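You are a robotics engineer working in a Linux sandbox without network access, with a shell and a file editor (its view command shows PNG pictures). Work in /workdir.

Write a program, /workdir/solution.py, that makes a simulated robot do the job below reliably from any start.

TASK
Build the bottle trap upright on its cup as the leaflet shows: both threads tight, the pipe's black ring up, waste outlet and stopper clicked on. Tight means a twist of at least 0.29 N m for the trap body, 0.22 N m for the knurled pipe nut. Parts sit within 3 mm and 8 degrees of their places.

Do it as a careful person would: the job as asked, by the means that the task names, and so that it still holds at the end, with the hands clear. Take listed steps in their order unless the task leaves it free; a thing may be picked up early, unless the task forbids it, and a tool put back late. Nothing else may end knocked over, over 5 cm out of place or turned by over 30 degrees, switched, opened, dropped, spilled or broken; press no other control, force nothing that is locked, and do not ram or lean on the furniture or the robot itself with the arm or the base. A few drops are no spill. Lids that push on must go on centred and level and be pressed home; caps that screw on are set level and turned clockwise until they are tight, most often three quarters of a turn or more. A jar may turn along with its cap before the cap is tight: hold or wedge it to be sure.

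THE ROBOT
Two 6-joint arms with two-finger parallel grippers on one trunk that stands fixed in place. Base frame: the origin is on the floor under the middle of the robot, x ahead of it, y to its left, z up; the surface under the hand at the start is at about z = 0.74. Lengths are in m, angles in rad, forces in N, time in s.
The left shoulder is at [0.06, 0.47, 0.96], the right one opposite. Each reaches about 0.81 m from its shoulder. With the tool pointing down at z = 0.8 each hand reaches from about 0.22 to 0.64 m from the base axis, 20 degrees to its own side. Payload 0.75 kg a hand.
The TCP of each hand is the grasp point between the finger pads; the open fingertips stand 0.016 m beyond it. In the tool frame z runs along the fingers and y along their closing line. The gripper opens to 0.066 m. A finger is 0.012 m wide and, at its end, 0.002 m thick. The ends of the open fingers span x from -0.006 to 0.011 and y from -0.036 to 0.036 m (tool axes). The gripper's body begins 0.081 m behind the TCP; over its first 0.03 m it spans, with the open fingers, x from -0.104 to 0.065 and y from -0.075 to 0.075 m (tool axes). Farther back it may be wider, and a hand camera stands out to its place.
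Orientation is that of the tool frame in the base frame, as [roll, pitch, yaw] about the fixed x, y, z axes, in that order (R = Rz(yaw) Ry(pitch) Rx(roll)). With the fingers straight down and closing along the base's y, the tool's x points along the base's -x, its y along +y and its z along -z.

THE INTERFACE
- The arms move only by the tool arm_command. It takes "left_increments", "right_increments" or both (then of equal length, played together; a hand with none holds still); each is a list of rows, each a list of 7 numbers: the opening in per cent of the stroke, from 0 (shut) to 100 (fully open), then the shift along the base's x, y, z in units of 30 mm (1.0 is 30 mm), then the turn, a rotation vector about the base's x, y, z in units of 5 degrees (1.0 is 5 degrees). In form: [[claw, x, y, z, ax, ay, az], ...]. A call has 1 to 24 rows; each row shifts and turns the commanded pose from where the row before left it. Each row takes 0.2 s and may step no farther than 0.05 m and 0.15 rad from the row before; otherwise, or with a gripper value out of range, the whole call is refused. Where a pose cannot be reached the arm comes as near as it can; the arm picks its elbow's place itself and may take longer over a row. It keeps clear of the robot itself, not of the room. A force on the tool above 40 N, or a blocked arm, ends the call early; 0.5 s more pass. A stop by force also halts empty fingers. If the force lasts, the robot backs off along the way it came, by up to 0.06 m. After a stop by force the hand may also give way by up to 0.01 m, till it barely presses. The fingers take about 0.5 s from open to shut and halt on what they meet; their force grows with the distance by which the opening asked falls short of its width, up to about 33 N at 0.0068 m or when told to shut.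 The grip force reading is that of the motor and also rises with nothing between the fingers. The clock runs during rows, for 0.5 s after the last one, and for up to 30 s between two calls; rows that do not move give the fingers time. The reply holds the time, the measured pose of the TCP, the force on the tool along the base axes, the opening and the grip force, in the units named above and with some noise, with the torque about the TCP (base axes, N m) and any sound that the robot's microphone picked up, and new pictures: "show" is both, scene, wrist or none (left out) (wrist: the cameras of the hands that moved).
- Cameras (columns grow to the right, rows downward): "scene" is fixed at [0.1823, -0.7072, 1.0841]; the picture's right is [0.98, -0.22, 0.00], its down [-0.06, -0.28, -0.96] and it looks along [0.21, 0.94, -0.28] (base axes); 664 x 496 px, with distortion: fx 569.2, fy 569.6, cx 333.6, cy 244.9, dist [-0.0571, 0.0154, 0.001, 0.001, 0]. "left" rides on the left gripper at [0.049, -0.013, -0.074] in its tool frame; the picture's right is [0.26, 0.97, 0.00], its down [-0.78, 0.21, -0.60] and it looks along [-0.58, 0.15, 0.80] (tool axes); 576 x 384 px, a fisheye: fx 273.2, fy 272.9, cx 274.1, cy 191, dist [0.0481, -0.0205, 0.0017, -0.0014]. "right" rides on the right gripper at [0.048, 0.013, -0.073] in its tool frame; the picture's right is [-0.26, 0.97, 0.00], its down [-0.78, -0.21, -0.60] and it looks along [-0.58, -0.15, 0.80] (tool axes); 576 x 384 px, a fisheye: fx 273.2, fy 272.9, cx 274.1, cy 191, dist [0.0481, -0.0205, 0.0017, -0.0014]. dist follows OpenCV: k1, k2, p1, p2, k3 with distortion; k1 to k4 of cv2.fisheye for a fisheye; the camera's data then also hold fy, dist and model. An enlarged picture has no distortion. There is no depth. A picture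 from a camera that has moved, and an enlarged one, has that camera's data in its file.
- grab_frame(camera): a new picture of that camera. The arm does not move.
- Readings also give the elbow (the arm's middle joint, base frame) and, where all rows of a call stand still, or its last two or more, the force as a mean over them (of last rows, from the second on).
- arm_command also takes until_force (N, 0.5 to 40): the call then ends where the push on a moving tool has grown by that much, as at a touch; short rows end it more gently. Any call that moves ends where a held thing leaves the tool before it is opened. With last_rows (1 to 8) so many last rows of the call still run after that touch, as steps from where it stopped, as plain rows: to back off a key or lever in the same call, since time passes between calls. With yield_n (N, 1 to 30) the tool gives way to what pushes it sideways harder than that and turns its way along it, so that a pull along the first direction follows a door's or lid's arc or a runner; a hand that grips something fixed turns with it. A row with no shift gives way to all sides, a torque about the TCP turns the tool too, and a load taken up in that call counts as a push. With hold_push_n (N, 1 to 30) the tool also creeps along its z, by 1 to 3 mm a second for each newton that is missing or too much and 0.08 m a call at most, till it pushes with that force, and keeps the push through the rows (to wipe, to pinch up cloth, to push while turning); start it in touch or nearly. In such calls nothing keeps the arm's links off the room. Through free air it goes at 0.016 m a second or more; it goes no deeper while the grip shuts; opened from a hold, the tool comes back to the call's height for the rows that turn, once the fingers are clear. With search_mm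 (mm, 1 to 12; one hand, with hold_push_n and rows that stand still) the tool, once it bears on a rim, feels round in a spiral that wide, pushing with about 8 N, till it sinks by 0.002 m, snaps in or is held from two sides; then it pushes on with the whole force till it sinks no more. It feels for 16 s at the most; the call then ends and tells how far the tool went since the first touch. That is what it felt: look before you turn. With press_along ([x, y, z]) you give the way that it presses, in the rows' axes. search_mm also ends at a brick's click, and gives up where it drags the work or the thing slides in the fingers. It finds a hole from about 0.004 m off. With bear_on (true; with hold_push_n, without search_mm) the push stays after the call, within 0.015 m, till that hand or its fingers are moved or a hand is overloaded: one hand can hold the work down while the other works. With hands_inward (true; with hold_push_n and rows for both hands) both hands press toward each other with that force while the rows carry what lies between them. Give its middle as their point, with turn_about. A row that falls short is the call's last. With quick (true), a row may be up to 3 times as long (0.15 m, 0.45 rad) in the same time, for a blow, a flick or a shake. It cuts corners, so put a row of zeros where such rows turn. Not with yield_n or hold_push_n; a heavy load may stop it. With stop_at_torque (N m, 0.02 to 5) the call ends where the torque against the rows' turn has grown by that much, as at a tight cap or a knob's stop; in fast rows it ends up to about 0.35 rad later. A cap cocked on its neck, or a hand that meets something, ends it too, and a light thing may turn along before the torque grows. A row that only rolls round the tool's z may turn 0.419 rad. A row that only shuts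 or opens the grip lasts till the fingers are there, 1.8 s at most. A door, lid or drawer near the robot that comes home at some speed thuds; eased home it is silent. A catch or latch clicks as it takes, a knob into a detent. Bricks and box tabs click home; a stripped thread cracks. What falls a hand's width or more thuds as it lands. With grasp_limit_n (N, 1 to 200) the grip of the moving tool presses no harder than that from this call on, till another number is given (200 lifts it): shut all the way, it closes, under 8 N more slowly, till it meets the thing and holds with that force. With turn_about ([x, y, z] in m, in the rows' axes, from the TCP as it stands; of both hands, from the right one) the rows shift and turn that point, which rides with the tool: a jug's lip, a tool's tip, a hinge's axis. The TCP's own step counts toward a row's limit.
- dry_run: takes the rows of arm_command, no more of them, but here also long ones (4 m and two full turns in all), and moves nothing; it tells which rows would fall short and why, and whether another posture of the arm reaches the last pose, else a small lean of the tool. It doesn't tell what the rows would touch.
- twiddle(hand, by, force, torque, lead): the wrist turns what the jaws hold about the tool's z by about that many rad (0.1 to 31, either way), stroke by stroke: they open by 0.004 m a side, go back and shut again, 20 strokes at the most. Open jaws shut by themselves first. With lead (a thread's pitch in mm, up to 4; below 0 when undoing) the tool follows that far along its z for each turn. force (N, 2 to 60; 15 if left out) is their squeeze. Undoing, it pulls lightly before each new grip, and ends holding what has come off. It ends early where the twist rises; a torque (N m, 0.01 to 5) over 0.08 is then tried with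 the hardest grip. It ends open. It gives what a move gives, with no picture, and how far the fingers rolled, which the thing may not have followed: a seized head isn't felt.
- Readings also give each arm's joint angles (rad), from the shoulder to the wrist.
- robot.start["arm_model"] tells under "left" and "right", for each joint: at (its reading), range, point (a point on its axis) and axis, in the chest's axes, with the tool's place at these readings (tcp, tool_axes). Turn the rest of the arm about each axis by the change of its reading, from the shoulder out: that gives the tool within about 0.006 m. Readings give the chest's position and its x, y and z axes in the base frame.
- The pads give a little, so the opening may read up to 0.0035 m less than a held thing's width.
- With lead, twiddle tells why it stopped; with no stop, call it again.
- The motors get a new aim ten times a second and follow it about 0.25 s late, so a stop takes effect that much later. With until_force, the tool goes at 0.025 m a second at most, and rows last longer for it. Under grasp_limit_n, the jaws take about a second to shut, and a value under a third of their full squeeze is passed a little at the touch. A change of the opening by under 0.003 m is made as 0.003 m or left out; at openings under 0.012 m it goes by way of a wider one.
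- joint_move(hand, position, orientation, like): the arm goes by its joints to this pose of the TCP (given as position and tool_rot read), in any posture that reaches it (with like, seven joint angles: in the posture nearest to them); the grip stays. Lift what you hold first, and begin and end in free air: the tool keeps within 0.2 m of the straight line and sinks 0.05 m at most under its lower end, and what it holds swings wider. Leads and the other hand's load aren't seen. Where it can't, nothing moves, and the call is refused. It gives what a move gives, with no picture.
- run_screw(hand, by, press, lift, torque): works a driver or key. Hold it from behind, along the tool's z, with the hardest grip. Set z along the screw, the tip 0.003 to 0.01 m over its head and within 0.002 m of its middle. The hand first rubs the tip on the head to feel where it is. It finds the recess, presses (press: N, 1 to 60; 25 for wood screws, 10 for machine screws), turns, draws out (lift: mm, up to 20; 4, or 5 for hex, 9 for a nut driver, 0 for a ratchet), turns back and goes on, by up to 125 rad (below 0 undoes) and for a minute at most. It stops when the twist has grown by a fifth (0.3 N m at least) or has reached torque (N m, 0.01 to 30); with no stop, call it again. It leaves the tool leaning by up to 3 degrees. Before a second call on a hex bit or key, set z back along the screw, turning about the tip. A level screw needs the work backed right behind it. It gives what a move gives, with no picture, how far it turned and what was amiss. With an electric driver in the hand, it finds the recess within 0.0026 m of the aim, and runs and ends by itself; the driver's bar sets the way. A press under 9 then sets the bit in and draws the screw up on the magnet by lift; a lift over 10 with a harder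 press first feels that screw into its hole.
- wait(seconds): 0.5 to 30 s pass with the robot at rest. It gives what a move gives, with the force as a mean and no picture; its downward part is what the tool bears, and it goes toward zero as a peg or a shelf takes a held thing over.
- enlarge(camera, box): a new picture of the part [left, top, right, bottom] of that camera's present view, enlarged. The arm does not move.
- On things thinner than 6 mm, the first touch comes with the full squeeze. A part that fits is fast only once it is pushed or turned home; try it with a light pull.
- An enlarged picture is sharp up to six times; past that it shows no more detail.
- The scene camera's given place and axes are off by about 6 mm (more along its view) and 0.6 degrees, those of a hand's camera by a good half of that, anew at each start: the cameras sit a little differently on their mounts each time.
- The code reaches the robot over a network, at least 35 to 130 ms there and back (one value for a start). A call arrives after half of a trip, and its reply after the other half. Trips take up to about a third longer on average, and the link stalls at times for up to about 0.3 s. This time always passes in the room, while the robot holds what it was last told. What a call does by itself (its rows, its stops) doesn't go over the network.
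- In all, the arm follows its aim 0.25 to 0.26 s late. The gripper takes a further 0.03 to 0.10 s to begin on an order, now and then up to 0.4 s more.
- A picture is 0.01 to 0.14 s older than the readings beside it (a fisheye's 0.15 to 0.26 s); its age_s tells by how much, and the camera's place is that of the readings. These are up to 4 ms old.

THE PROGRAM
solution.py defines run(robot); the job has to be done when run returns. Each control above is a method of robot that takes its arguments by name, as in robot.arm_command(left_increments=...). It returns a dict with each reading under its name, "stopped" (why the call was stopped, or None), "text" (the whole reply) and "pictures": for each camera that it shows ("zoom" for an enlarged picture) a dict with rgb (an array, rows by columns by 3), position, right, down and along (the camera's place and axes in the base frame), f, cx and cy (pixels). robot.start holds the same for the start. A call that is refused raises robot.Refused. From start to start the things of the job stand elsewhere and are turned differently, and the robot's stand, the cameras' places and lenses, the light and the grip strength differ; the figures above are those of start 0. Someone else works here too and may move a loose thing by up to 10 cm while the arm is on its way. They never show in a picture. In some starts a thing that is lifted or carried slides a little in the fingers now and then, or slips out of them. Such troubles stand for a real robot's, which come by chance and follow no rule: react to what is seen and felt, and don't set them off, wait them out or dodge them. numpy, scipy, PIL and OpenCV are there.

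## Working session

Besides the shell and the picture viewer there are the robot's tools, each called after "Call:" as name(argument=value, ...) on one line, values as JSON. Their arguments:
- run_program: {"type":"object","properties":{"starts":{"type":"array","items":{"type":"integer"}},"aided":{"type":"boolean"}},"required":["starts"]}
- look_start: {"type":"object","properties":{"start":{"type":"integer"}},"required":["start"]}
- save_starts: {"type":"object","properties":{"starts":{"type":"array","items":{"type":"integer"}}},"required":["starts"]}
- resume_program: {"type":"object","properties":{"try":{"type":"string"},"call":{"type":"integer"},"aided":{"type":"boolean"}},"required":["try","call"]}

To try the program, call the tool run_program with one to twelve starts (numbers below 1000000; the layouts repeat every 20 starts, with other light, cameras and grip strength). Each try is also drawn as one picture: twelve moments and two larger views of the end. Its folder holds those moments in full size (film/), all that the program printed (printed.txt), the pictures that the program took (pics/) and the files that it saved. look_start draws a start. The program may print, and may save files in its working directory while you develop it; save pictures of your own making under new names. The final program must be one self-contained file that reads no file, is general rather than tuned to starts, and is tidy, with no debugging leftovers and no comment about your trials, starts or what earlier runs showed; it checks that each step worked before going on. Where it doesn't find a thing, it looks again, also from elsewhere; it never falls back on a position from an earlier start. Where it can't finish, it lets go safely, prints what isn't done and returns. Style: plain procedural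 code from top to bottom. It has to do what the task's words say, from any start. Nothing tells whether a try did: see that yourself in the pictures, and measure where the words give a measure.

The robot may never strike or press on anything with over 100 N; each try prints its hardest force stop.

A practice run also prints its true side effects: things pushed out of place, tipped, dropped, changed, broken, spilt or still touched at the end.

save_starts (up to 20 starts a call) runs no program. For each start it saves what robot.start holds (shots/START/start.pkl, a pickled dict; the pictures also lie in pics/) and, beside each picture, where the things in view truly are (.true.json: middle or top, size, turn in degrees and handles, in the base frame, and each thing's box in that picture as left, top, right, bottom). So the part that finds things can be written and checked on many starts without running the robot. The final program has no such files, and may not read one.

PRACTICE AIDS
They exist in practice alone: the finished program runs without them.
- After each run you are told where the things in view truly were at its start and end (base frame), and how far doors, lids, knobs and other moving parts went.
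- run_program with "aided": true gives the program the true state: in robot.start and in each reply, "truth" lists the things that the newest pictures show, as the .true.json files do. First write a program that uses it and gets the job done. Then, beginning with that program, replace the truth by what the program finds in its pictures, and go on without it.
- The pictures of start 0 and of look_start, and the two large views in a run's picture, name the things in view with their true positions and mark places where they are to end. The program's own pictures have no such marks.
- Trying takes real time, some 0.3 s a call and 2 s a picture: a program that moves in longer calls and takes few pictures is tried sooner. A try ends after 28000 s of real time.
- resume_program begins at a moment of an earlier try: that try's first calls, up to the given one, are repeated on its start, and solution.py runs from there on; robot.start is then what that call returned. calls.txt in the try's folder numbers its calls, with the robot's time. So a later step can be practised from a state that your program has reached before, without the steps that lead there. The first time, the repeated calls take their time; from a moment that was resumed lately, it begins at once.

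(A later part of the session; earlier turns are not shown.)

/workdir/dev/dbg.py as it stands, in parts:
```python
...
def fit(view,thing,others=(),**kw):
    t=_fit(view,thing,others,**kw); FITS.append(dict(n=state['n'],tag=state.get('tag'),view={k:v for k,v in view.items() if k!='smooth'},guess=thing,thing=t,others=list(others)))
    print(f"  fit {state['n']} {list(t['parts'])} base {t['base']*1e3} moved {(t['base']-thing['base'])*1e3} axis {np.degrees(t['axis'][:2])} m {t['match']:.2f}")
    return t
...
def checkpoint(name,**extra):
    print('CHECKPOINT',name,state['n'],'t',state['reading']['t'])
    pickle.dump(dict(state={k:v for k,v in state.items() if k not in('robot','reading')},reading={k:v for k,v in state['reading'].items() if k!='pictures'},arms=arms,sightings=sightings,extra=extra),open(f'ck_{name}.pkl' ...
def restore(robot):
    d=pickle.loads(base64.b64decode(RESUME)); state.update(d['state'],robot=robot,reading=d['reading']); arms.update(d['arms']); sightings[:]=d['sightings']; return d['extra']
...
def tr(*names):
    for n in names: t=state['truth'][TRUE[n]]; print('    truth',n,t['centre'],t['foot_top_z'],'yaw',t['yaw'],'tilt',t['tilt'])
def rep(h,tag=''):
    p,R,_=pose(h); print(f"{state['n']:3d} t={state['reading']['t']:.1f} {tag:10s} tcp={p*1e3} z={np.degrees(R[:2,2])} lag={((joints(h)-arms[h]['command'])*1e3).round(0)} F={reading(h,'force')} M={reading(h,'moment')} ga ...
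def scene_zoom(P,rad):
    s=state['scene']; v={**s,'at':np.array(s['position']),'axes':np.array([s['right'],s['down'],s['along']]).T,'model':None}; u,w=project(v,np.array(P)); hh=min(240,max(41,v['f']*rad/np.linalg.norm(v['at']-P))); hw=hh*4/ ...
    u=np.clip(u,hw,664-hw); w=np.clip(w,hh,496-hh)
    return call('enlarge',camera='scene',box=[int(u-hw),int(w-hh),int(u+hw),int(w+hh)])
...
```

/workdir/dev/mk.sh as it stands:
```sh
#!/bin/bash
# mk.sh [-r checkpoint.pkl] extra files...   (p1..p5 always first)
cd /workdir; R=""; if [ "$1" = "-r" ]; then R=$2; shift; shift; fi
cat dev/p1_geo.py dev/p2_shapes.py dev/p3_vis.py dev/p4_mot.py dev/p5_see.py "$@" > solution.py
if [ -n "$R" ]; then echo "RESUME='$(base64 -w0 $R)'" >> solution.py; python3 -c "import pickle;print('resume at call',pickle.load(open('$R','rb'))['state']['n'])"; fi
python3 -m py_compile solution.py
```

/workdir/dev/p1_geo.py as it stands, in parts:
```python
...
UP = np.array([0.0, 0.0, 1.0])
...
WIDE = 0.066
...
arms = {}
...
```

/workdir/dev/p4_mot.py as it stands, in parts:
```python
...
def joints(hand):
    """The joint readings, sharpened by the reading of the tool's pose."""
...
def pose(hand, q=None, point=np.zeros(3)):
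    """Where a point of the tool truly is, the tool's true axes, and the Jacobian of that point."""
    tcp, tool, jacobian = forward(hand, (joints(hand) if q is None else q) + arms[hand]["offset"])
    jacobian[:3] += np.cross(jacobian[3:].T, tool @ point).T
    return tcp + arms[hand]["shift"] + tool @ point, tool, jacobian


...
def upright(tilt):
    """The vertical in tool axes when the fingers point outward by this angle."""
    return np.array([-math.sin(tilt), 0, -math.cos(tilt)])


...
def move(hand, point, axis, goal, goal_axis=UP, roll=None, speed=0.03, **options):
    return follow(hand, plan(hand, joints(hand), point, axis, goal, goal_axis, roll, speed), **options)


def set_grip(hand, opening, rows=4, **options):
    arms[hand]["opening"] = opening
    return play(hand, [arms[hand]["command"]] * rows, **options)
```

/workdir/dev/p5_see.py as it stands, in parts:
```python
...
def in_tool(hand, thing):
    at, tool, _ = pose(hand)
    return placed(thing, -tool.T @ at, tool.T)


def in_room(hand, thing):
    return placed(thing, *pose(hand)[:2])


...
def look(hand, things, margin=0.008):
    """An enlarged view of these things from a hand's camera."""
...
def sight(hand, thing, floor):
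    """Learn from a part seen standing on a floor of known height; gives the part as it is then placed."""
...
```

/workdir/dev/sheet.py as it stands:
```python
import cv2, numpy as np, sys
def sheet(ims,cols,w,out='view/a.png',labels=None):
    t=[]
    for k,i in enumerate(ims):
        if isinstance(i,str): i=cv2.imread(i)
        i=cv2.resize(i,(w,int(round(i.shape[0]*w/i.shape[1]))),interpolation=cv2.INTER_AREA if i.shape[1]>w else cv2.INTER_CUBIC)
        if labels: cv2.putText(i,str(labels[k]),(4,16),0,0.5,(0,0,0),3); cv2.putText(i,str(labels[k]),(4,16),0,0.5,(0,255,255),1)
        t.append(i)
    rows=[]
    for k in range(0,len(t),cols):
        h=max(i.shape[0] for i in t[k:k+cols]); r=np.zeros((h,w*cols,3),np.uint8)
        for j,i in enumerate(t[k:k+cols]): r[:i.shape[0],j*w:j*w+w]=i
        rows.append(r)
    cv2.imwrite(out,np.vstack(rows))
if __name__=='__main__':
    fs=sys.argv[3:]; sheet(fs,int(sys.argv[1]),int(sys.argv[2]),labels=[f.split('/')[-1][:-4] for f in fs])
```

Call:
resume_program(try="008_start0", call=18, aided=true)

```text
start 0: the program ran to its end; ended at 49 s after 26 calls; force stops 0; side effects: none; picture: runs/010_start0/film.png
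truly, at the start (base frame, m): trap cup middle [0.449, 0.11, 0.77], turned -66.0 degrees; cup seal middle [0.343, 0.283, 0.755], turned -103.0 degrees; inlet pipe middle [0.486, -0.089, 0.795], turned -78.0 degrees; pipe washer middle [0.409, 0.35, 0.756], turned -103.0 degrees; hair sieve middle [0.403, -0.108, 0.762], turned -78.0 degrees; trap body middle [0.51, 0.297, 0.783], turned -103.0 degrees; knurled pipe nut middle [0.32, -0.126, 0.755], turned -78.0 degrees; waste outlet middle [0.46, -0.182, 0.765], turned -78.0 degrees; mushroom stopper middle [0.368, -0.203, 0.755], turned -78.0 degrees; brown waste tray middle [0.407, -0.148, 0.745], turned -78.0 degrees; brown trap tray middle [0.434, 0.303, 0.746], turned -103.0 degrees; bottle trap leaflet middle [0.741, 0.095, 0.873], turned -85.0 degrees
truly, at the end (base frame, m): trap cup middle [0.449, 0.11, 0.77], turned -66.0 degrees; cup seal middle [0.349, 0.275, 0.753], turned -105.0 degrees; inlet pipe middle [0.486, -0.089, 0.795], turned -78.0 degrees; pipe washer middle [0.409, 0.35, 0.756], turned -103.0 degrees; hair sieve middle [0.403, -0.108, 0.762], turned -78.0 degrees; trap body middle [0.51, 0.297, 0.783], turned -103.0 degrees; knurled pipe nut middle [0.32, -0.126, 0.755], turned -78.0 degrees; waste outlet middle [0.46, -0.182, 0.765], turned -78.0 degrees; mushroom stopper middle [0.368, -0.203, 0.755], turned -78.0 degrees; brown trap tray middle [0.434, 0.303, 0.746], turned -103.0 degrees; brown waste tray middle [0.407, -0.148, 0.745], turned -78.0 degrees; bottle trap leaflet middle [0.741, 0.095, 0.873], turned -85.0 degrees
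 819.55] moved [-3.22 -1.66 -5.15] axis [0.5  0.79] m 0.17
  fit 32 ['cup'] base [449.81 120.35 739.75] moved [ 0.5  -0.02 -0.27] axis [-0.02  0.02] m 0.77
  rel [-5.52 -0.53 79.79]
    truth cup [0.449, 0.11, 0.77] [0.74, 0.8] yaw -66.0 tilt 0
    truth seal [0.349, 0.275, 0.753] [0.744, 0.763] yaw -105.0 tilt 13
 33 t=40.1 over 0.07  tcp=[452.82 117.28 834.72] z=[0.   5.02] lag=[-2.  7. 15.  6.  1.  1.] F=[-4.7, 4.3, 0.0] M=[0.02, 0.11, 0.03] gap=0.051 grip=0.1
  fit 34 ['seal'] base [445.78 117.27 802.5 ] moved [-4.77 -0.42 -5.97] axis [ 1.95 -0.37] m 0.22
  fit 34 ['cup'] base [449.54 120.08 739.76] moved [-0.27 -0.27  0.  ] axis [-0.    0.07] m 0.77
  rel [-3.76 -2.81 62.75]
    truth cup [0.449, 0.11, 0.77] [0.74, 0.8] yaw -66.0 tilt 0
    truth seal [0.349, 0.275, 0.753] [0.744, 0.763] yaw -105.0 tilt 13
 35 t=41.7 over 0.063 tcp=[454.33 121.91 826.24] z=[1.26 5.6 ] lag=[-2. 42. -4.  3.  8.  1.] F=[6.1, -6.2, -2.1] M=[0.02, 0.12, 0.01] gap=0.051 grip=0.0
  fit 36 ['seal'] base [449.69 120.14 780.84] moved [  1.71  -2.17 -13.05] axis [1.86 0.16] m 0.49
  fit 36 ['cup'] base [449.69 120.49 740.07] moved [0.16 0.41 0.32] axis [-0.11  0.12] m 0.75
  rel [-0.01 -0.35 40.77]
    truth cup [0.449, 0.11, 0.77] [0.74, 0.8] yaw -66.0 tilt 0
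    truth seal [0.349, 0.275, 0.753] [0.744, 0.763] yaw -105.0 tilt 13
 37 t=43.8 over 0.054 tcp=[451.99 121.95 836.53] z=[3.03 5.82] lag=[-1. 41. -2.  4.  4. -0.] F=[6.7, -6.1, -2.1] M=[0.04, 0.09, 0.04] gap=0.051 grip=0.0
  fit 38 ['seal'] base [449.67 119.86 781.1 ] moved [ 1.06 -0.64 -9.9 ] axis [ 2.01 -0.15] m 0.49
  fit 38 ['cup'] base [449.64 120.1  739.87] moved [-0.05 -0.38 -0.2 ] axis [0.01 0.09] m 0.76
  rel [ 0.03 -0.25 41.22]
    truth cup [0.449, 0.11, 0.77] [0.74, 0.8] yaw -66.0 tilt 0
    truth seal [0.349, 0.275, 0.753] [0.744, 0.763] yaw -105.0 tilt 13
 39 t=45.4 over 0.047 tcp=[449.32 122.46 842.72] z=[5.32 5.48] lag=[-0. 35.  5.  3. -1.  3.] F=[6.4, -6.1, -1.7] M=[0.04, 0.15, 0.02] gap=0.051 grip=0.0
  fit 40 ['seal'] base [449.88 119.68 780.36] moved [ 0.83 -0.48 -6.89] axis [ 1.11 -0.16] m 0.57
  fit 40 ['cup'] base [449.78 120.11 739.92] moved [0.14 0.01 0.04] axis [-0.05  0.1 ] m 0.76
  rel [ 0.1  -0.44 40.44]
    truth cup [0.449, 0.11, 0.77] [0.74, 0.8] yaw -66.0 tilt 0
    truth seal [0.349, 0.275, 0.753] [0.744, 0.763] yaw -105.0 tilt 13
    truth cup [0.449, 0.11, 0.77] [0.74, 0.8] yaw -66.0 tilt 0
    truth seal [0.349, 0.275, 0.753] [0.744, 0.763] yaw -105.0 tilt 13
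CHECKPOINT body 44 t 49.3
```

```bash
cd /workdir; head -24 runs/010_start0/printed.txt; ls runs/010_start0/pics/*.png | head -20;  python3 dev/sheet.py 3 520 $(ls runs/010_start0/pics/*zoom.png | head -6)
```

```text
tray -103.0 closing 56.81727302650294 roll -0.006825539673190208
 19 t=22.9 up         tcp=[343.8  287.31 787.41] z=[ 0.41 -0.41] lag=[ 2. 21. 15.  1. -1. -5.] F=[-0.4, -0.4, -3.1] M=[-0.05, -0.11, -0.02] gap=0.066 grip=0.0
 20 t=25.0 rolled     tcp=[343.81 285.94 784.93] z=[ 0.27 -0.08] lag=[-3.  5.  8.  1. -1.  9.] F=[-0.3, 0.8, 1.5] M=[0.02, 0.11, 0.01] gap=0.066 grip=0.1
closing 31.85404699130447
  fit 21 ['seal'] base [339.83 290.84 753.17] moved [-0.02  0.41  0.01] axis [0.05 0.34] m 0.86
 22 t=27.0 down       tcp=[342.31 287.48 767.94] z=[ 0.34 -0.19] lag=[ 3.  2. -0. -2.  1. -4.] F=[0.1, -0.5, 2.1] M=[0.06, 0.07, -0.05] gap=0.066 grip=0.1
  err [ 0.78 -0.58 -1.23]
CHECKPOINT seal45 22 t 27.0
 23 t=28.4 grip 0.058 tcp=[341.79 288.   766.49] z=[ 0.14 -0.09] lag=[ 2.  6. -0. -2.  1. -2.] F=[-0.6, 0.1, 0.9] M=[-0.01, -0.02, -0.03] gap=0.0579 grip=0.1
  fit 24 ['seal'] base [340.07 290.65 753.03] moved [ 0.21 -0.27 -0.11] axis [-0.08  0.45] m 0.84
 25 t=30.0 grip 0.0545 tcp=[341.38 288.62 766.03] z=[0.17 0.02] lag=[ 2.  6.  2. -5. -1.  9.] F=[0.7, -0.3, 0.8] M=[0.04, 0.09, 0.05] gap=0.0549 grip=0.0
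  fit 26 ['seal'] base [340.09 290.53 752.99] moved [ 0.23 -0.39 -0.15] axis [-0.17  0.56] m 0.82
 27 t=31.5 grip 0.051 tcp=[341.66 288.43 765.97] z=[ 0.19 -0.27] lag=[-0.  6.  3.  3. -5. -3.] F=[0.3, -0.7, 0.9] M=[0.06, 0.08, -0.06] gap=0.0513 grip=0.7
  fit 28 ['seal'] base [342.13 289.01 749.85] moved [ 2.27 -1.9  -3.29] axis [-0.51  3.32] m 0.74
 29 t=34.3 lifted     tcp=[340.67 288.06 865.1 ] z=[-0.17  3.06] lag=[-3. 19. 20.  3. -6.  4.] F=[0.5, -0.5, -3.3] M=[-0.09, -0.07, 0.06] gap=0.0513 grip=0.2
  fit 30 ['seal'] base [341.49 289.47 843.98] moved [ 0.41 -0.08 -5.05] axis [-0.69  1.14] m 0.74
held [-0.16  0.91 21.15] [ 0.07  0.02 -1.  ]
    truth seal [0.342, 0.282, 0.85] [0.846, 0.855] yaw -106.0 tilt 3
 31 t=38.0 over 0.085 tcp=[446.8  119.66 845.78] z=[-0.54  4.5 ] lag=[-3. -1. 26. -1. -4. -0.] F=[-4.9, 4.3, 0.2] M=[0.04, -0.02, 0.0] gap=0.051 grip=0.1
  fit 32 ['seal'] base [444.29 119.82 819.55] moved [-3.22 -1.66 -5.15] axis [0.5  0.79] m 0.17
  fit 32 ['cup'] base [449.81 120.35 739.75] moved [ 0.5  -0.02 -0.27] axis [-0.02  0.02] m 0.77
  rel [-5.52 -0.53 79.79]
    truth cup [0.449, 0.11, 0.77] [0.74, 0.8] yaw -66.0 tilt 0
    truth seal [0.349, 0.275, 0.753] [0.744, 0.763] yaw -105.0 tilt 13
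runs/010_start0/pics/027_zoom.png
runs/010_start0/pics/030_zoom.png
runs/010_start0/pics/032_zoom.png
runs/010_start0/pics/035_zoom.png
runs/010_start0/pics/037_zoom.png
runs/010_start0/pics/040_zoom.png
runs/010_start0/pics/042_zoom.png
runs/010_start0/pics/044_zoom.png
runs/010_start0/pics/047_zoom.png
runs/010_start0/pics/049_zoom.png
runs/010_start0/pics/051_zoom.png
runs/010_start0/pics/054_zoom.png
```

View /workdir/view/a.png

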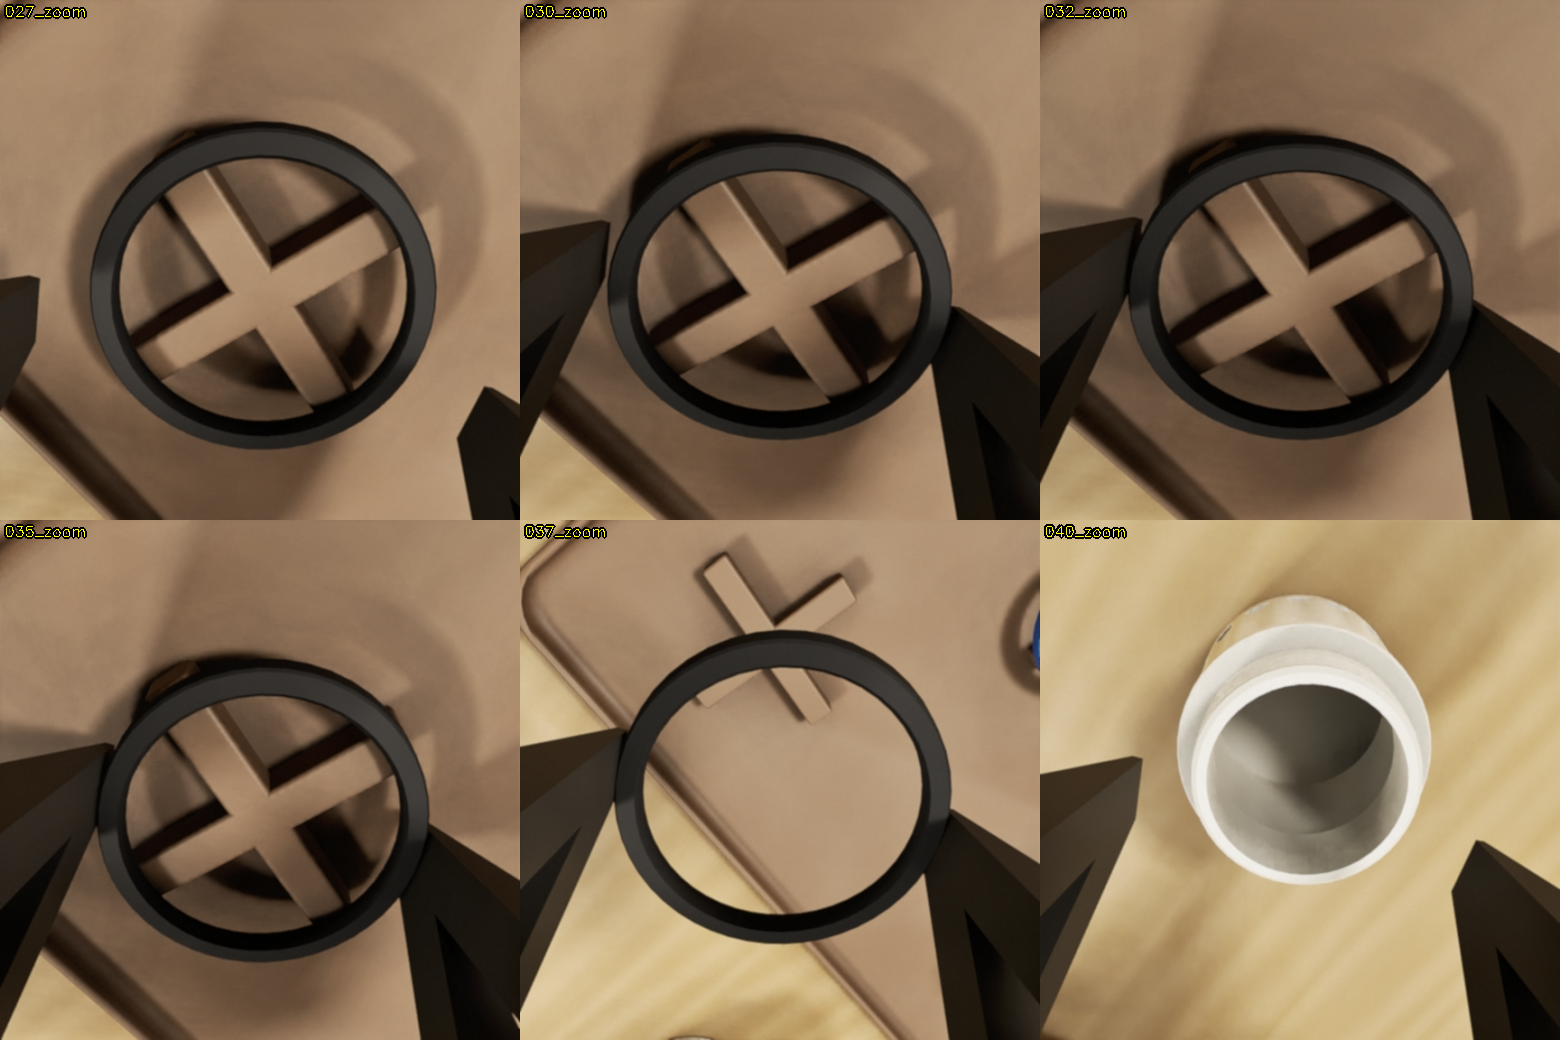

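```bash
cd /workdir; cat >> dev/dbg.py <<'E'
def roll_of(h):
    return (joints(h)[5]+arms[h]['offset'][5])*arms[h]['spin']
def closing_yaw(h):
    y=pose(h)[1][:,1]; return math.atan2(y[1],y[0])
E
cat > dev/e8.py <<'E'
def main(robot):
    ex=restore(robot); h='left'; cup,seal=ex['cup'],ex['seal']
    for gap in (0.051,0.047):
        set_grip(h,gap,4,grasp_limit_n=200); rep(h,f'grip {gap}'); look(h,[seal])
    held=in_tool(h,{**seal,'axis':UP}); held['base'][1]=0
    move(h,held['base'],held['axis'],seal['base']+UP*0.10,speed=0.02); rep(h,'lifted'); look(h,[in_room(h,held)]); tr('seal')
    for up in (0.085,0.070,0.064):
        move(h,held['base'],held['axis'],cup['base']+UP*up,speed=0.025 if up>0.08 else 0.005); rep(h,f'over {up}')
        s=in_room(h,held); v=look(h,[s,cup]); cup=fit(v,cup,[s],span=0.006,depth=0.006)
        print('  rel',(s['base']-cup['base'])*1e3); tr('cup','seal')
    checkpoint('over',cup=cup,held=held)
    for gap in (0.0505,0.054,0.058):
        set_grip(h,gap,4); rep(h,f'grip {gap}'); look(h,[s,cup]); tr('seal')
    set_grip(h,WIDE,6); scene_zoom(cup['base']+UP*0.05,0.06)
    move(h,O,upright(0),cup['base']+UP*0.11,speed=0.01); look(h,[cup]); tr('cup','seal')
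    checkpoint('body',cup=cup)
E
dev/mk.sh -r runs/010_start0/ck_seal45.pkl dev/dbg.py dev/e8.py
```

```text
resume at call 22
```

Call:
resume_program(try="010_start0", call=22, aided=true)

```text
start 0: the program ran to its end; ended at 49 s after 22 calls; force stops 0; side effects: none; picture: runs/011_start0/film.png
truly, at the start (base frame, m): trap cup middle [0.449, 0.11, 0.77], turned -66.0 degrees; cup seal middle [0.343, 0.283, 0.755], turned -103.0 degrees; inlet pipe middle [0.486, -0.089, 0.795], turned -78.0 degrees; pipe washer middle [0.409, 0.35, 0.756], turned -103.0 degrees; hair sieve middle [0.403, -0.108, 0.762], turned -78.0 degrees; trap body middle [0.51, 0.297, 0.783], turned -103.0 degrees; knurled pipe nut middle [0.32, -0.126, 0.755], turned -78.0 degrees; waste outlet middle [0.46, -0.182, 0.765], turned -78.0 degrees; mushroom stopper middle [0.368, -0.203, 0.755], turned -78.0 degrees; brown waste tray middle [0.407, -0.148, 0.745], turned -78.0 degrees; brown trap tray middle [0.434, 0.303, 0.746], turned -103.0 degrees; bottle trap leaflet middle [0.741, 0.095, 0.873], turned -85.0 degrees
truly, at the end (base frame, m): trap cup middle [0.449, 0.11, 0.77], turned -66.0 degrees; cup seal middle [0.343, 0.282, 0.755], turned -104.0 degrees; inlet pipe middle [0.486, -0.089, 0.795], turned -78.0 degrees; pipe washer middle [0.409, 0.35, 0.756], turned -103.0 degrees; hair sieve middle [0.403, -0.108, 0.762], turned -78.0 degrees; trap body middle [0.51, 0.297, 0.783], turned -103.0 degrees; knurled pipe nut middle [0.32, -0.126, 0.755], turned -78.0 degrees; waste outlet middle [0.46, -0.182, 0.765], turned -78.0 degrees; mushroom stopper middle [0.368, -0.203, 0.755], turned -78.0 degrees; brown trap tray middle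 [0.434, 0.303, 0.746], turned -103.0 degrees; brown waste tray middle [0.407, -0.148, 0.745], turned -78.0 degrees; bottle trap leaflet middle [0.741, 0.095, 0.873], turned -85.0 degrees
ap=0.0513 grip=1.0
 25 t=30.0 grip 0.047 tcp=[342.08 288.47 766.31] z=[ 0.33 -0.1 ] lag=[ 1.  5.  2. -4. -4.  9.] F=[0.2, -0.4, 2.4] M=[0.01, 0.05, 0.06] gap=0.0456 grip=1.5
 27 t=32.7 lifted     tcp=[340.36 287.82 865.81] z=[ 0.02 -0.09] lag=[-2. 22. 15.  1.  0.  3.] F=[-1.0, -0.1, -3.3] M=[-0.07, -0.11, 0.0] gap=0.0453 grip=0.0
    truth seal [0.343, 0.282, 0.755] [0.753, 0.758] yaw -104.0 tilt 0
 29 t=36.3 over 0.085 tcp=[450.87 117.53 836.9 ] z=[ 0.51 -0.02] lag=[-1.  5. 17.  1. -4.  2.] F=[-5.1, 5.5, 0.8] M=[-0.09, -0.07, 0.02] gap=0.0453 grip=0.1
  fit 30 ['cup'] base [449.57 120.09 739.75] moved [ 0.26 -0.27 -0.27] axis [0.01 0.09] m 0.75
  rel [ 0.16  0.5  83.99]
    truth cup [0.449, 0.11, 0.77] [0.74, 0.8] yaw -66.0 tilt 0
    truth seal [0.343, 0.282, 0.755] [0.753, 0.758] yaw -104.0 tilt 0
 31 t=38.5 over 0.07  tcp=[450.81 117.07 822.26] z=[ 0.49 -0.11] lag=[-1.  4.  4. -6. -3.  2.] F=[0.8, -1.2, 1.3] M=[0.09, 0.07, -0.02] gap=0.0453 grip=0.1
  fit 32 ['cup'] base [449.62 120.1  739.63] moved [ 0.05  0.01 -0.12] axis [0.01 0.08] m 0.76
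  rel [ 0.04  0.01 69.47]
    truth cup [0.449, 0.11, 0.77] [0.74, 0.8] yaw -66.0 tilt 0
    truth seal [0.343, 0.282, 0.755] [0.753, 0.758] yaw -104.0 tilt 0
 33 t=40.1 over 0.064 tcp=[449.93 117.21 816.06] z=[ 0.14 -0.02] lag=[ 5.  6.  4. -5.  1.  2.] F=[-0.1, 0.5, 0.5] M=[0.02, -0.02, -0.02] gap=0.0453 grip=0.1
  fit 34 ['cup'] base [449.44 120.25 740.17] moved [-0.18  0.15  0.54] axis [0.02 0.08] m 0.78
  rel [-0.75  0.01 62.74]
    truth cup [0.449, 0.11, 0.77] [0.74, 0.8] yaw -66.0 tilt 0
    truth seal [0.343, 0.282, 0.755] [0.753, 0.758] yaw -104.0 tilt 0
CHECKPOINT over 34 t 40.1
 35 t=41.8 grip 0.0505 tcp=[449.92 117.57 815.12] z=[ 0.08 -0.03] lag=[ 4.  7.  6. -4. -1.  1.] F=[-0.2, 0.0, 1.8] M=[0.06, 0.01, -0.06] gap=0.0504 grip=0.0
    truth seal [0.343, 0.282, 0.755] [0.753, 0.758] yaw -104.0 tilt 0
 37 t=43.3 grip 0.054 tcp=[450.02 117.89 814.86] z=[ 0.05 -0.  ] lag=[ 4.  7.  6. -4. -1.  2.] F=[-0.4, 0.1, 1.6] M=[0.05, -0.03, -0.04] gap=0.0543 grip=0.0
    truth seal [0.343, 0.282, 0.755] [0.753, 0.758] yaw -104.0 tilt 0
 39 t=44.7 grip 0.058 tcp=[449.83 117.97 813.8 ] z=[-0.06  0.02] lag=[ 3.  9.  6. -3. -1. -0.] F=[-2.7, 2.7, 1.0] M=[0.01, -0.06, -0.01] gap=0.0582 grip=0.0
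    truth seal [0.343, 0.282, 0.755] [0.753, 0.758] yaw -104.0 tilt 0
    truth cup [0.449, 0.11, 0.77] [0.74, 0.8] yaw -66.0 tilt 0
    truth seal [0.343, 0.282, 0.755] [0.753, 0.758] yaw -104.0 tilt 0
CHECKPOINT body 44 t 49.0
```

```bash
cd /workdir; cat runs/011_start0/printed.txt;  python3 dev/sheet.py 4 400 $(ls runs/011_start0/pics/*zoom.png | head -12)
```

```text
 23 t=28.4 grip 0.051 tcp=[342.14 288.11 766.79] z=[ 0.2  -0.12] lag=[ 1.  5. -0. -1.  1. -2.] F=[-0.1, -0.8, 2.4] M=[-0.01, -0.02, 0.0] gap=0.0513 grip=1.0
 25 t=30.0 grip 0.047 tcp=[342.08 288.47 766.31] z=[ 0.33 -0.1 ] lag=[ 1.  5.  2. -4. -4.  9.] F=[0.2, -0.4, 2.4] M=[0.01, 0.05, 0.06] gap=0.0456 grip=1.5
 27 t=32.7 lifted     tcp=[340.36 287.82 865.81] z=[ 0.02 -0.09] lag=[-2. 22. 15.  1.  0.  3.] F=[-1.0, -0.1, -3.3] M=[-0.07, -0.11, 0.0] gap=0.0453 grip=0.0
    truth seal [0.343, 0.282, 0.755] [0.753, 0.758] yaw -104.0 tilt 0
 29 t=36.3 over 0.085 tcp=[450.87 117.53 836.9 ] z=[ 0.51 -0.02] lag=[-1.  5. 17.  1. -4.  2.] F=[-5.1, 5.5, 0.8] M=[-0.09, -0.07, 0.02] gap=0.0453 grip=0.1
  fit 30 ['cup'] base [449.57 120.09 739.75] moved [ 0.26 -0.27 -0.27] axis [0.01 0.09] m 0.75
  rel [ 0.16  0.5  83.99]
    truth cup [0.449, 0.11, 0.77] [0.74, 0.8] yaw -66.0 tilt 0
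    truth seal [0.343, 0.282, 0.755] [0.753, 0.758] yaw -104.0 tilt 0
 31 t=38.5 over 0.07  tcp=[450.81 117.07 822.26] z=[ 0.49 -0.11] lag=[-1.  4.  4. -6. -3.  2.] F=[0.8, -1.2, 1.3] M=[0.09, 0.07, -0.02] gap=0.0453 grip=0.1
  fit 32 ['cup'] base [449.62 120.1  739.63] moved [ 0.05  0.01 -0.12] axis [0.01 0.08] m 0.76
  rel [ 0.04  0.01 69.47]
    truth cup [0.449, 0.11, 0.77] [0.74, 0.8] yaw -66.0 tilt 0
    truth seal [0.343, 0.282, 0.755] [0.753, 0.758] yaw -104.0 tilt 0
 33 t=40.1 over 0.064 tcp=[449.93 117.21 816.06] z=[ 0.14 -0.02] lag=[ 5.  6.  4. -5.  1.  2.] F=[-0.1, 0.5, 0.5] M=[0.02, -0.02, -0.02] gap=0.0453 grip=0.1
  fit 34 ['cup'] base [449.44 120.25 740.17] moved [-0.18  0.15  0.54] axis [0.02 0.08] m 0.78
  rel [-0.75  0.01 62.74]
    truth cup [0.449, 0.11, 0.77] [0.74, 0.8] yaw -66.0 tilt 0
    truth seal [0.343, 0.282, 0.755] [0.753, 0.758] yaw -104.0 tilt 0
CHECKPOINT over 34 t 40.1
 35 t=41.8 grip 0.0505 tcp=[449.92 117.57 815.12] z=[ 0.08 -0.03] lag=[ 4.  7.  6. -4. -1.  1.] F=[-0.2, 0.0, 1.8] M=[0.06, 0.01, -0.06] gap=0.0504 grip=0.0
    truth seal [0.343, 0.282, 0.755] [0.753, 0.758] yaw -104.0 tilt 0
 37 t=43.3 grip 0.054 tcp=[450.02 117.89 814.86] z=[ 0.05 -0.  ] lag=[ 4.  7.  6. -4. -1.  2.] F=[-0.4, 0.1, 1.6] M=[0.05, -0.03, -0.04] gap=0.0543 grip=0.0
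    truth seal [0.343, 0.282, 0.755] [0.753, 0.758] yaw -104.0 tilt 0
 39 t=44.7 grip 0.058 tcp=[449.83 117.97 813.8 ] z=[-0.06  0.02] lag=[ 3.  9.  6. -3. -1. -0.] F=[-2.7, 2.7, 1.0] M=[0.01, -0.06, -0.01] gap=0.0582 grip=0.0
    truth seal [0.343, 0.282, 0.755] [0.753, 0.758] yaw -104.0 tilt 0
    truth cup [0.449, 0.11, 0.77] [0.74, 0.8] yaw -66.0 tilt 0
    truth seal [0.343, 0.282, 0.755] [0.753, 0.758] yaw -104.0 tilt 0
CHECKPOINT body 44 t 49.0
```

View /workdir/view/a.png

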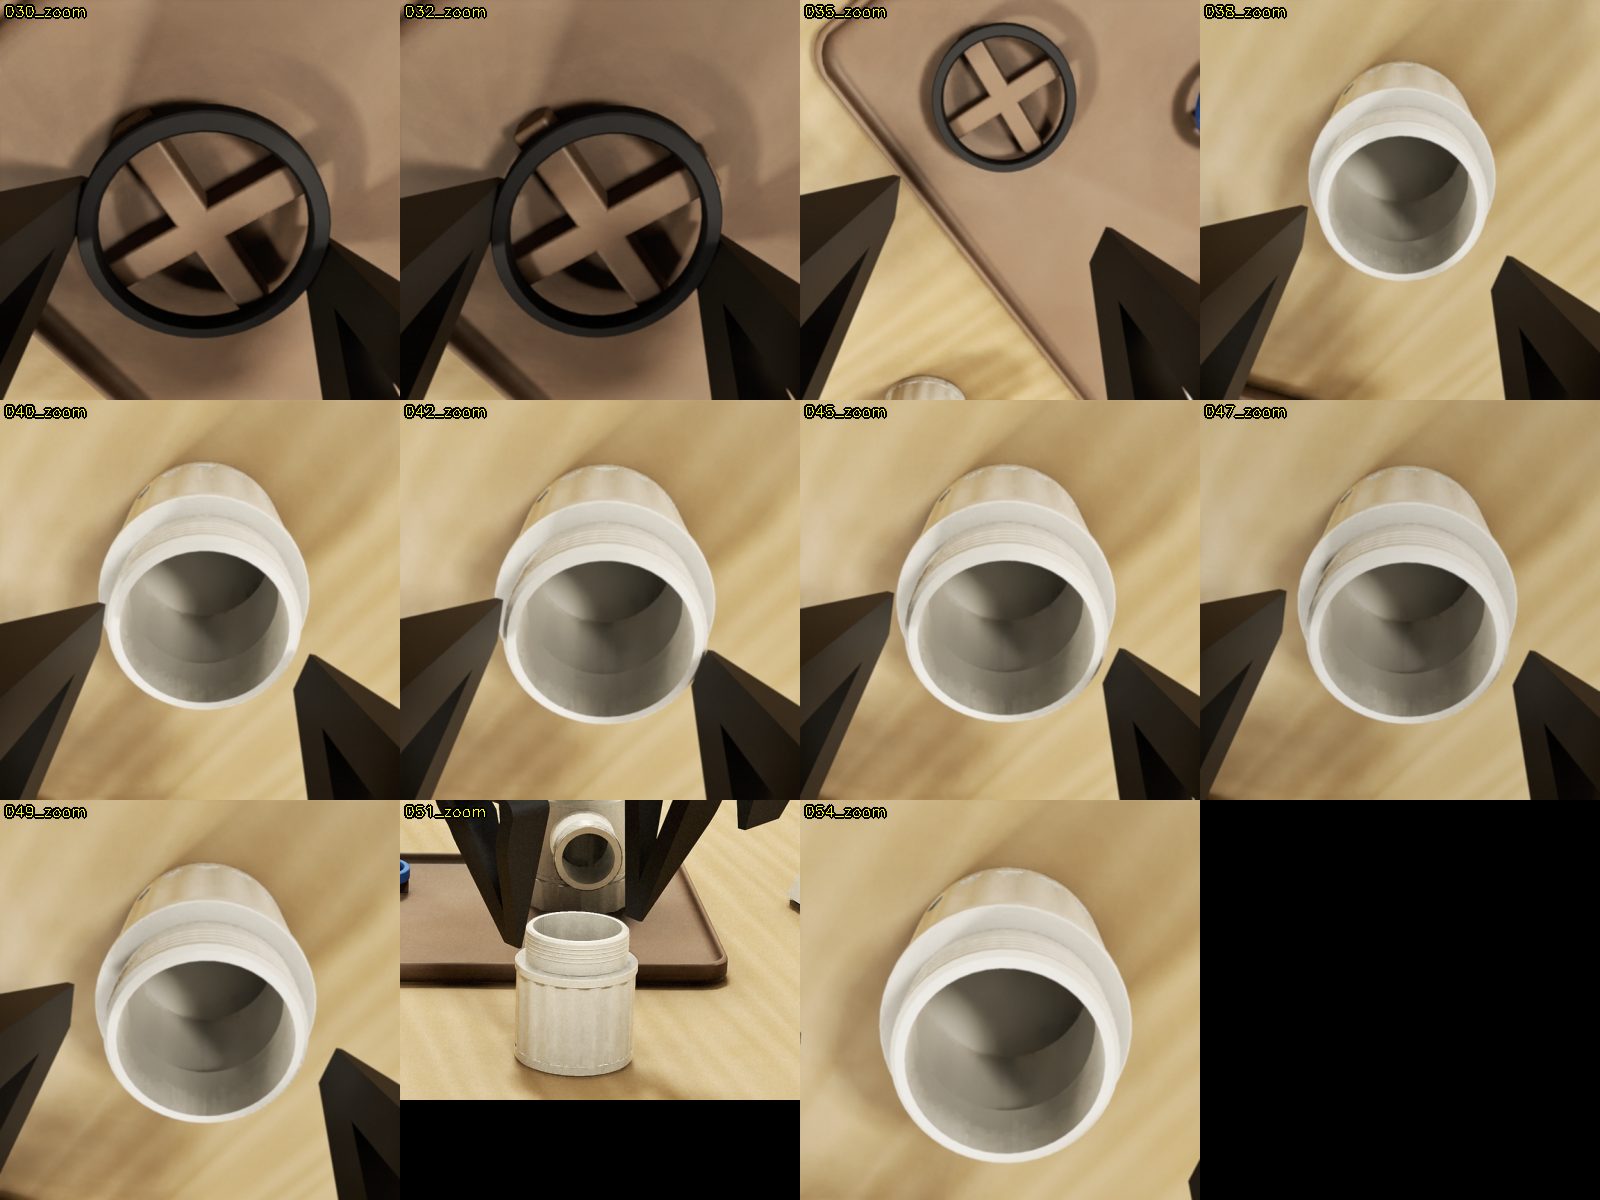

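```bash
cd /workdir
cat > dev/e9.py <<'E'
def main(robot):
    ex=restore(robot); h='left'; cup,seal=ex['cup'],ex['seal']
    P=np.array([0.0034,0,0.016]); W=np.array([0.0034,-0.0252,0.016])
    move(h,P,upright(0),seal['base']+UP*0.02,speed=0.008); rep(h,'up')
    arms[h]['opening']=0.016
    move(h,W,upright(0),seal['base']+UP*0.018,speed=0.015); rep(h,'side')
    seal=sight(h,fit(look(h,[seal]),seal),0.753)
    move(h,W,upright(0),seal['base']+UP*0.002,speed=0.008); rep(h,'down'); print('  err',(pose(h,None,W)[0]-seal['base'])*1e3)
    s=fit(look(h,[seal]),seal)
    set_grip(h,0,5,grasp_limit_n=200); rep(h,f'grip'); s=fit(look(h,[seal]),seal)
    held=in_tool(h,s); print('held',held['base']*1e3,held['axis'])
    move(h,held['base'],upright(0),seal['base']+UP*0.10,speed=0.02); rep(h,'lifted')
    held=in_tool(h,fit(look(h,[in_room(h,held)]),in_room(h,held))); print('held',held['base']*1e3,held['axis']); tr('seal')
    for up in (0.085,0.070,0.060):
        move(h,held['base'],held['axis'],cup['base']+UP*up,speed=0.025 if up>0.08 else 0.005); rep(h,f'over {up}')
        s=in_room(h,held); v=look(h,[s,cup]); s=fit(v,s,[cup],span=0.004,depth=0.004); cup=fit(v,cup,[s],span=0.006,depth=0.006); held=in_tool(h,s)
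        print('  rel',(s['base']-cup['base'])*1e3); tr('cup','seal')
    checkpoint('over',cup=cup,held=held); scene_zoom(cup['base']+UP*0.05,0.06)
    set_grip(h,0.016,4); rep(h,f'open'); look(h,[s,cup]); tr('seal')
    scene_zoom(cup['base']+UP*0.05,0.06)
    arms[h]['opening']=WIDE
    move(h,O,upright(0),cup['base']+UP*0.11,speed=0.01); look(h,[cup]); tr('cup','seal')
    checkpoint('body',cup=cup)
E
dev/mk.sh -r runs/010_start0/ck_seal45.pkl dev/dbg.py dev/e9.py
cat > dev/last.sh <<'E'
#!/bin/bash
# last.sh [cols width first count]: printed text and zoom pictures of the newest run
cd /workdir; R=$(ls -d runs/* | sort | tail -1); echo $R; cat $R/printed.txt | cut -c1-210
python3 dev/sheet.py ${1:-4} ${2:-400} $(ls $R/pics/*zoom.png | tail -n +${3:-1} | head -${4:-16})
E
chmod +x dev/last.sh
```

```text
resume at call 22
```

Call:
resume_program(try="010_start0", call=22, aided=true)

```text
start 0: the program ran to its end; ended at 49 s after 21 calls; force stops 0; side effects: none; picture: runs/012_start0/film.png
truly, at the start (base frame, m): trap cup middle [0.449, 0.11, 0.77], turned -66.0 degrees; cup seal middle [0.343, 0.283, 0.755], turned -103.0 degrees; inlet pipe middle [0.486, -0.089, 0.795], turned -78.0 degrees; pipe washer middle [0.409, 0.35, 0.756], turned -103.0 degrees; hair sieve middle [0.403, -0.108, 0.762], turned -78.0 degrees; trap body middle [0.51, 0.297, 0.783], turned -103.0 degrees; knurled pipe nut middle [0.32, -0.126, 0.755], turned -78.0 degrees; waste outlet middle [0.46, -0.182, 0.765], turned -78.0 degrees; mushroom stopper middle [0.368, -0.203, 0.755], turned -78.0 degrees; brown waste tray middle [0.407, -0.148, 0.745], turned -78.0 degrees; brown trap tray middle [0.434, 0.303, 0.746], turned -103.0 degrees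; bottle trap leaflet middle [0.741, 0.095, 0.873], turned -85.0 degrees
truly, at the end (base frame, m): trap cup middle [0.449, 0.11, 0.77], turned -66.0 degrees; cup seal middle [0.449, 0.11, 0.788], turned -117.0 degrees; inlet pipe middle [0.486, -0.089, 0.795], turned -78.0 degrees; pipe washer middle [0.409, 0.35, 0.756], turned -103.0 degrees; hair sieve middle [0.403, -0.108, 0.762], turned -78.0 degrees; trap body middle [0.51, 0.297, 0.783], turned -103.0 degrees; knurled pipe nut middle [0.32, -0.126, 0.755], turned -78.0 degrees; waste outlet middle [0.46, -0.182, 0.765], turned -78.0 degrees; mushroom stopper middle [0.368, -0.203, 0.755], turned -78.0 degrees; brown trap tray middle [0.434, 0.303, 0.746], turned -103.0 degrees; brown waste tray middle [0.407, -0.148, 0.745], turned -78.0 degrees; bottle trap leaflet middle [0.741, 0.095, 0.873], turned -85.0 degrees
 F=[0.8, -0.5, 7.1] M=[0.04, 0.13, 0.01] gap=0.0036 grip=33.4
  fit 29 ['seal'] base [339.73 293.32 753.26] moved [-0.26  2.3   0.11] axis [0.18 0.22] m 0.90
held [  4.08 -24.58  18.08] [ 0.  0. -1.]
 30 t=37.1 lifted     tcp=[362.09 302.07 869.81] z=[0.36 0.14] lag=[ 0. 28. 13. -3. -7.  9.] F=[0.5, -0.2, -2.8] M=[-0.1, -0.1, 0.05] gap=0.0036 grip=33.1
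  fit 31 ['seal'] base [339.94 291.   851.5 ] moved [ 0.1  -0.12 -0.06] axis [-0.36  0.19] m 0.90
held [  3.93 -24.57  18.14] [ 0.  0. -1.]
    truth seal [0.342, 0.282, 0.854] [0.851, 0.856] yaw -107.0 tilt 0
 32 t=40.8 over 0.085 tcp=[471.61 128.23 841.3 ] z=[-0.39  0.44] lag=[-1.  4. 19. -3. -6.  7.] F=[-6.3, 5.0, 0.0] M=[-0.09, -0.09, -0.01] gap=0.0036 grip=32.9
  fit 33 ['seal'] base [447.61 121.39 823.22] moved [ 0.03 -0.06 -0.04] axis [ 0.22 -0.11] m 0.88
  fit 33 ['cup'] base [449.36 120.33 739.5 ] moved [ 0.05 -0.03 -0.53] axis [ 0.02 -0.02] m 0.72
  rel [-1.75  1.06 83.72]
    truth cup [0.449, 0.11, 0.77] [0.74, 0.8] yaw -66.0 tilt 0
    truth seal [0.447, 0.111, 0.825] [0.822, 0.828] yaw -117.0 tilt 1
 34 t=43.1 over 0.07  tcp=[473.57 126.11 827.65] z=[-0.18  0.29] lag=[-0.  8.  2.  2.  4. -0.] F=[0.3, -0.5, 2.2] M=[0.06, 0.1, 0.01] gap=0.0036 grip=33.0
  fit 35 ['seal'] base [449.61 119.42 809.5 ] moved [ 0.02 -0.   -0.02] axis [-0.04  0.03] m 0.88
  fit 35 ['cup'] base [449.56 120.17 739.56] moved [ 0.2  -0.16  0.06] axis [-0.02  0.01] m 0.76
  rel [ 0.04 -0.75 69.94]
    truth cup [0.449, 0.11, 0.77] [0.74, 0.8] yaw -66.0 tilt 0
    truth seal [0.449, 0.109, 0.812] [0.809, 0.814] yaw -118.0 tilt 1
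 36 t=44.9 over 0.06  tcp=[473.89 127.37 817.29] z=[-0.29  0.49] lag=[ 4. 10. -2.  0.  8.  1.] F=[0.2, 0.6, 1.1] M=[0.01, 0.08, 0.06] gap=0.0036 grip=32.9
  fit 37 ['seal'] base [449.92 120.67 799.19] moved [ 0.02 -0.01  0.03] axis [-0.2  -0.17] m 0.88
  fit 37 ['cup'] base [449.37 120.16 739.66] moved [-0.19 -0.01  0.1 ] axis [0.01 0.18] m 0.79
  rel [ 0.55  0.51 59.53]
    truth cup [0.449, 0.11, 0.77] [0.74, 0.8] yaw -66.0 tilt 0
    truth seal [0.449, 0.11, 0.801] [0.798, 0.804] yaw -117.0 tilt 1
CHECKPOINT over 37 t 44.9
 39 t=46.6 open       tcp=[474.86 126.82 816.91] z=[-0.    0.28] lag=[ 4. 10. -1. -0.  1.  0.] F=[1.3, -1.8, 1.4] M=[0.07, 0.07, -0.02] gap=0.0165 grip=0.0
    truth seal [0.449, 0.11, 0.788] [0.785, 0.79] yaw -117.0 tilt 0
    truth cup [0.449, 0.11, 0.77] [0.74, 0.8] yaw -66.0 tilt 0
    truth seal [0.449, 0.11, 0.788] [0.785, 0.79] yaw -117.0 tilt 0
CHECKPOINT body 43 t 49.1
```

```bash
cd /workdir; dev/last.sh | head -22
```

```text
runs/012_start0
 23 t=28.8 up         tcp=[342.11 288.08 786.88] z=[-0.34  0.08] lag=[ 0. 30. 10.  1. -1. -3.] F=[-0.5, -0.2, -3.1] M=[-0.05, -0.11, -0.01] gap=0.066 grip=0.0
 24 t=30.4 side       tcp=[362.4  301.65 787.67] z=[-0.07  0.24] lag=[ 7.  6.  5. -1.  5.  1.] F=[-3.7, 1.6, 0.2] M=[-0.1, -0.09, 0.05] gap=0.0162 grip=0.1
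  fit 25 ['seal'] base [339.94 290.99 753.19] moved [0.08 0.07 0.04] axis [0.4  0.02] m 0.86
 26 t=32.4 down       tcp=[361.63 304.36 771.47] z=[-0.17 -0.02] lag=[ 3.  3. -0.  1.  8. -4.] F=[0.6, -0.2, 2.3] M=[0.1, 0.06, -0.01] gap=0.0162 grip=0.0
  err [-0.84  1.37  2.4 ]
  fit 27 ['seal'] base [339.81 291.02 753.02] moved [-0.18 -0.   -0.13] axis [0.23 0.14] m 0.87
 28 t=34.3 grip       tcp=[362.03 304.46 771.31] z=[-0.04 -0.06] lag=[ 2.  4.  0. -0.  5. -0.] F=[0.8, -0.5, 7.1] M=[0.04, 0.13, 0.01] gap=0.0036 grip=33.4
  fit 29 ['seal'] base [339.73 293.32 753.26] moved [-0.26  2.3   0.11] axis [0.18 0.22] m 0.90
held [  4.08 -24.58  18.08] [ 0.  0. -1.]
 30 t=37.1 lifted     tcp=[362.09 302.07 869.81] z=[0.36 0.14] lag=[ 0. 28. 13. -3. -7.  9.] F=[0.5, -0.2, -2.8] M=[-0.1, -0.1, 0.05] gap=0.0036 grip=33.1
  fit 31 ['seal'] base [339.94 291.   851.5 ] moved [ 0.1  -0.12 -0.06] axis [-0.36  0.19] m 0.90
held [  3.93 -24.57  18.14] [ 0.  0. -1.]
    truth seal [0.342, 0.282, 0.854] [0.851, 0.856] yaw -107.0 tilt 0
 32 t=40.8 over 0.085 tcp=[471.61 128.23 841.3 ] z=[-0.39  0.44] lag=[-1.  4. 19. -3. -6.  7.] F=[-6.3, 5.0, 0.0] M=[-0.09, -0.09, -0.01] gap=0.0036 grip=32.9
  fit 33 ['seal'] base [447.61 121.39 823.22] moved [ 0.03 -0.06 -0.04] axis [ 0.22 -0.11] m 0.88
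  fit 33 ['cup'] base [449.36 120.33 739.5 ] moved [ 0.05 -0.03 -0.53] axis [ 0.02 -0.02] m 0.72
  rel [-1.75  1.06 83.72]
    truth cup [0.449, 0.11, 0.77] [0.74, 0.8] yaw -66.0 tilt 0
    truth seal [0.447, 0.111, 0.825] [0.822, 0.828] yaw -117.0 tilt 1
 34 t=43.1 over 0.07  tcp=[473.57 126.11 827.65] z=[-0.18  0.29] lag=[-0.  8.  2.  2.  4. -0.] F=[0.3, -0.5, 2.2] M=[0.06, 0.1, 0.01] gap=0.0036 grip=33.0
  fit 35 ['seal'] base [449.61 119.42 809.5 ] moved [ 0.02 -0.   -0.02] axis [-0.04  0.03] m 0.88
```

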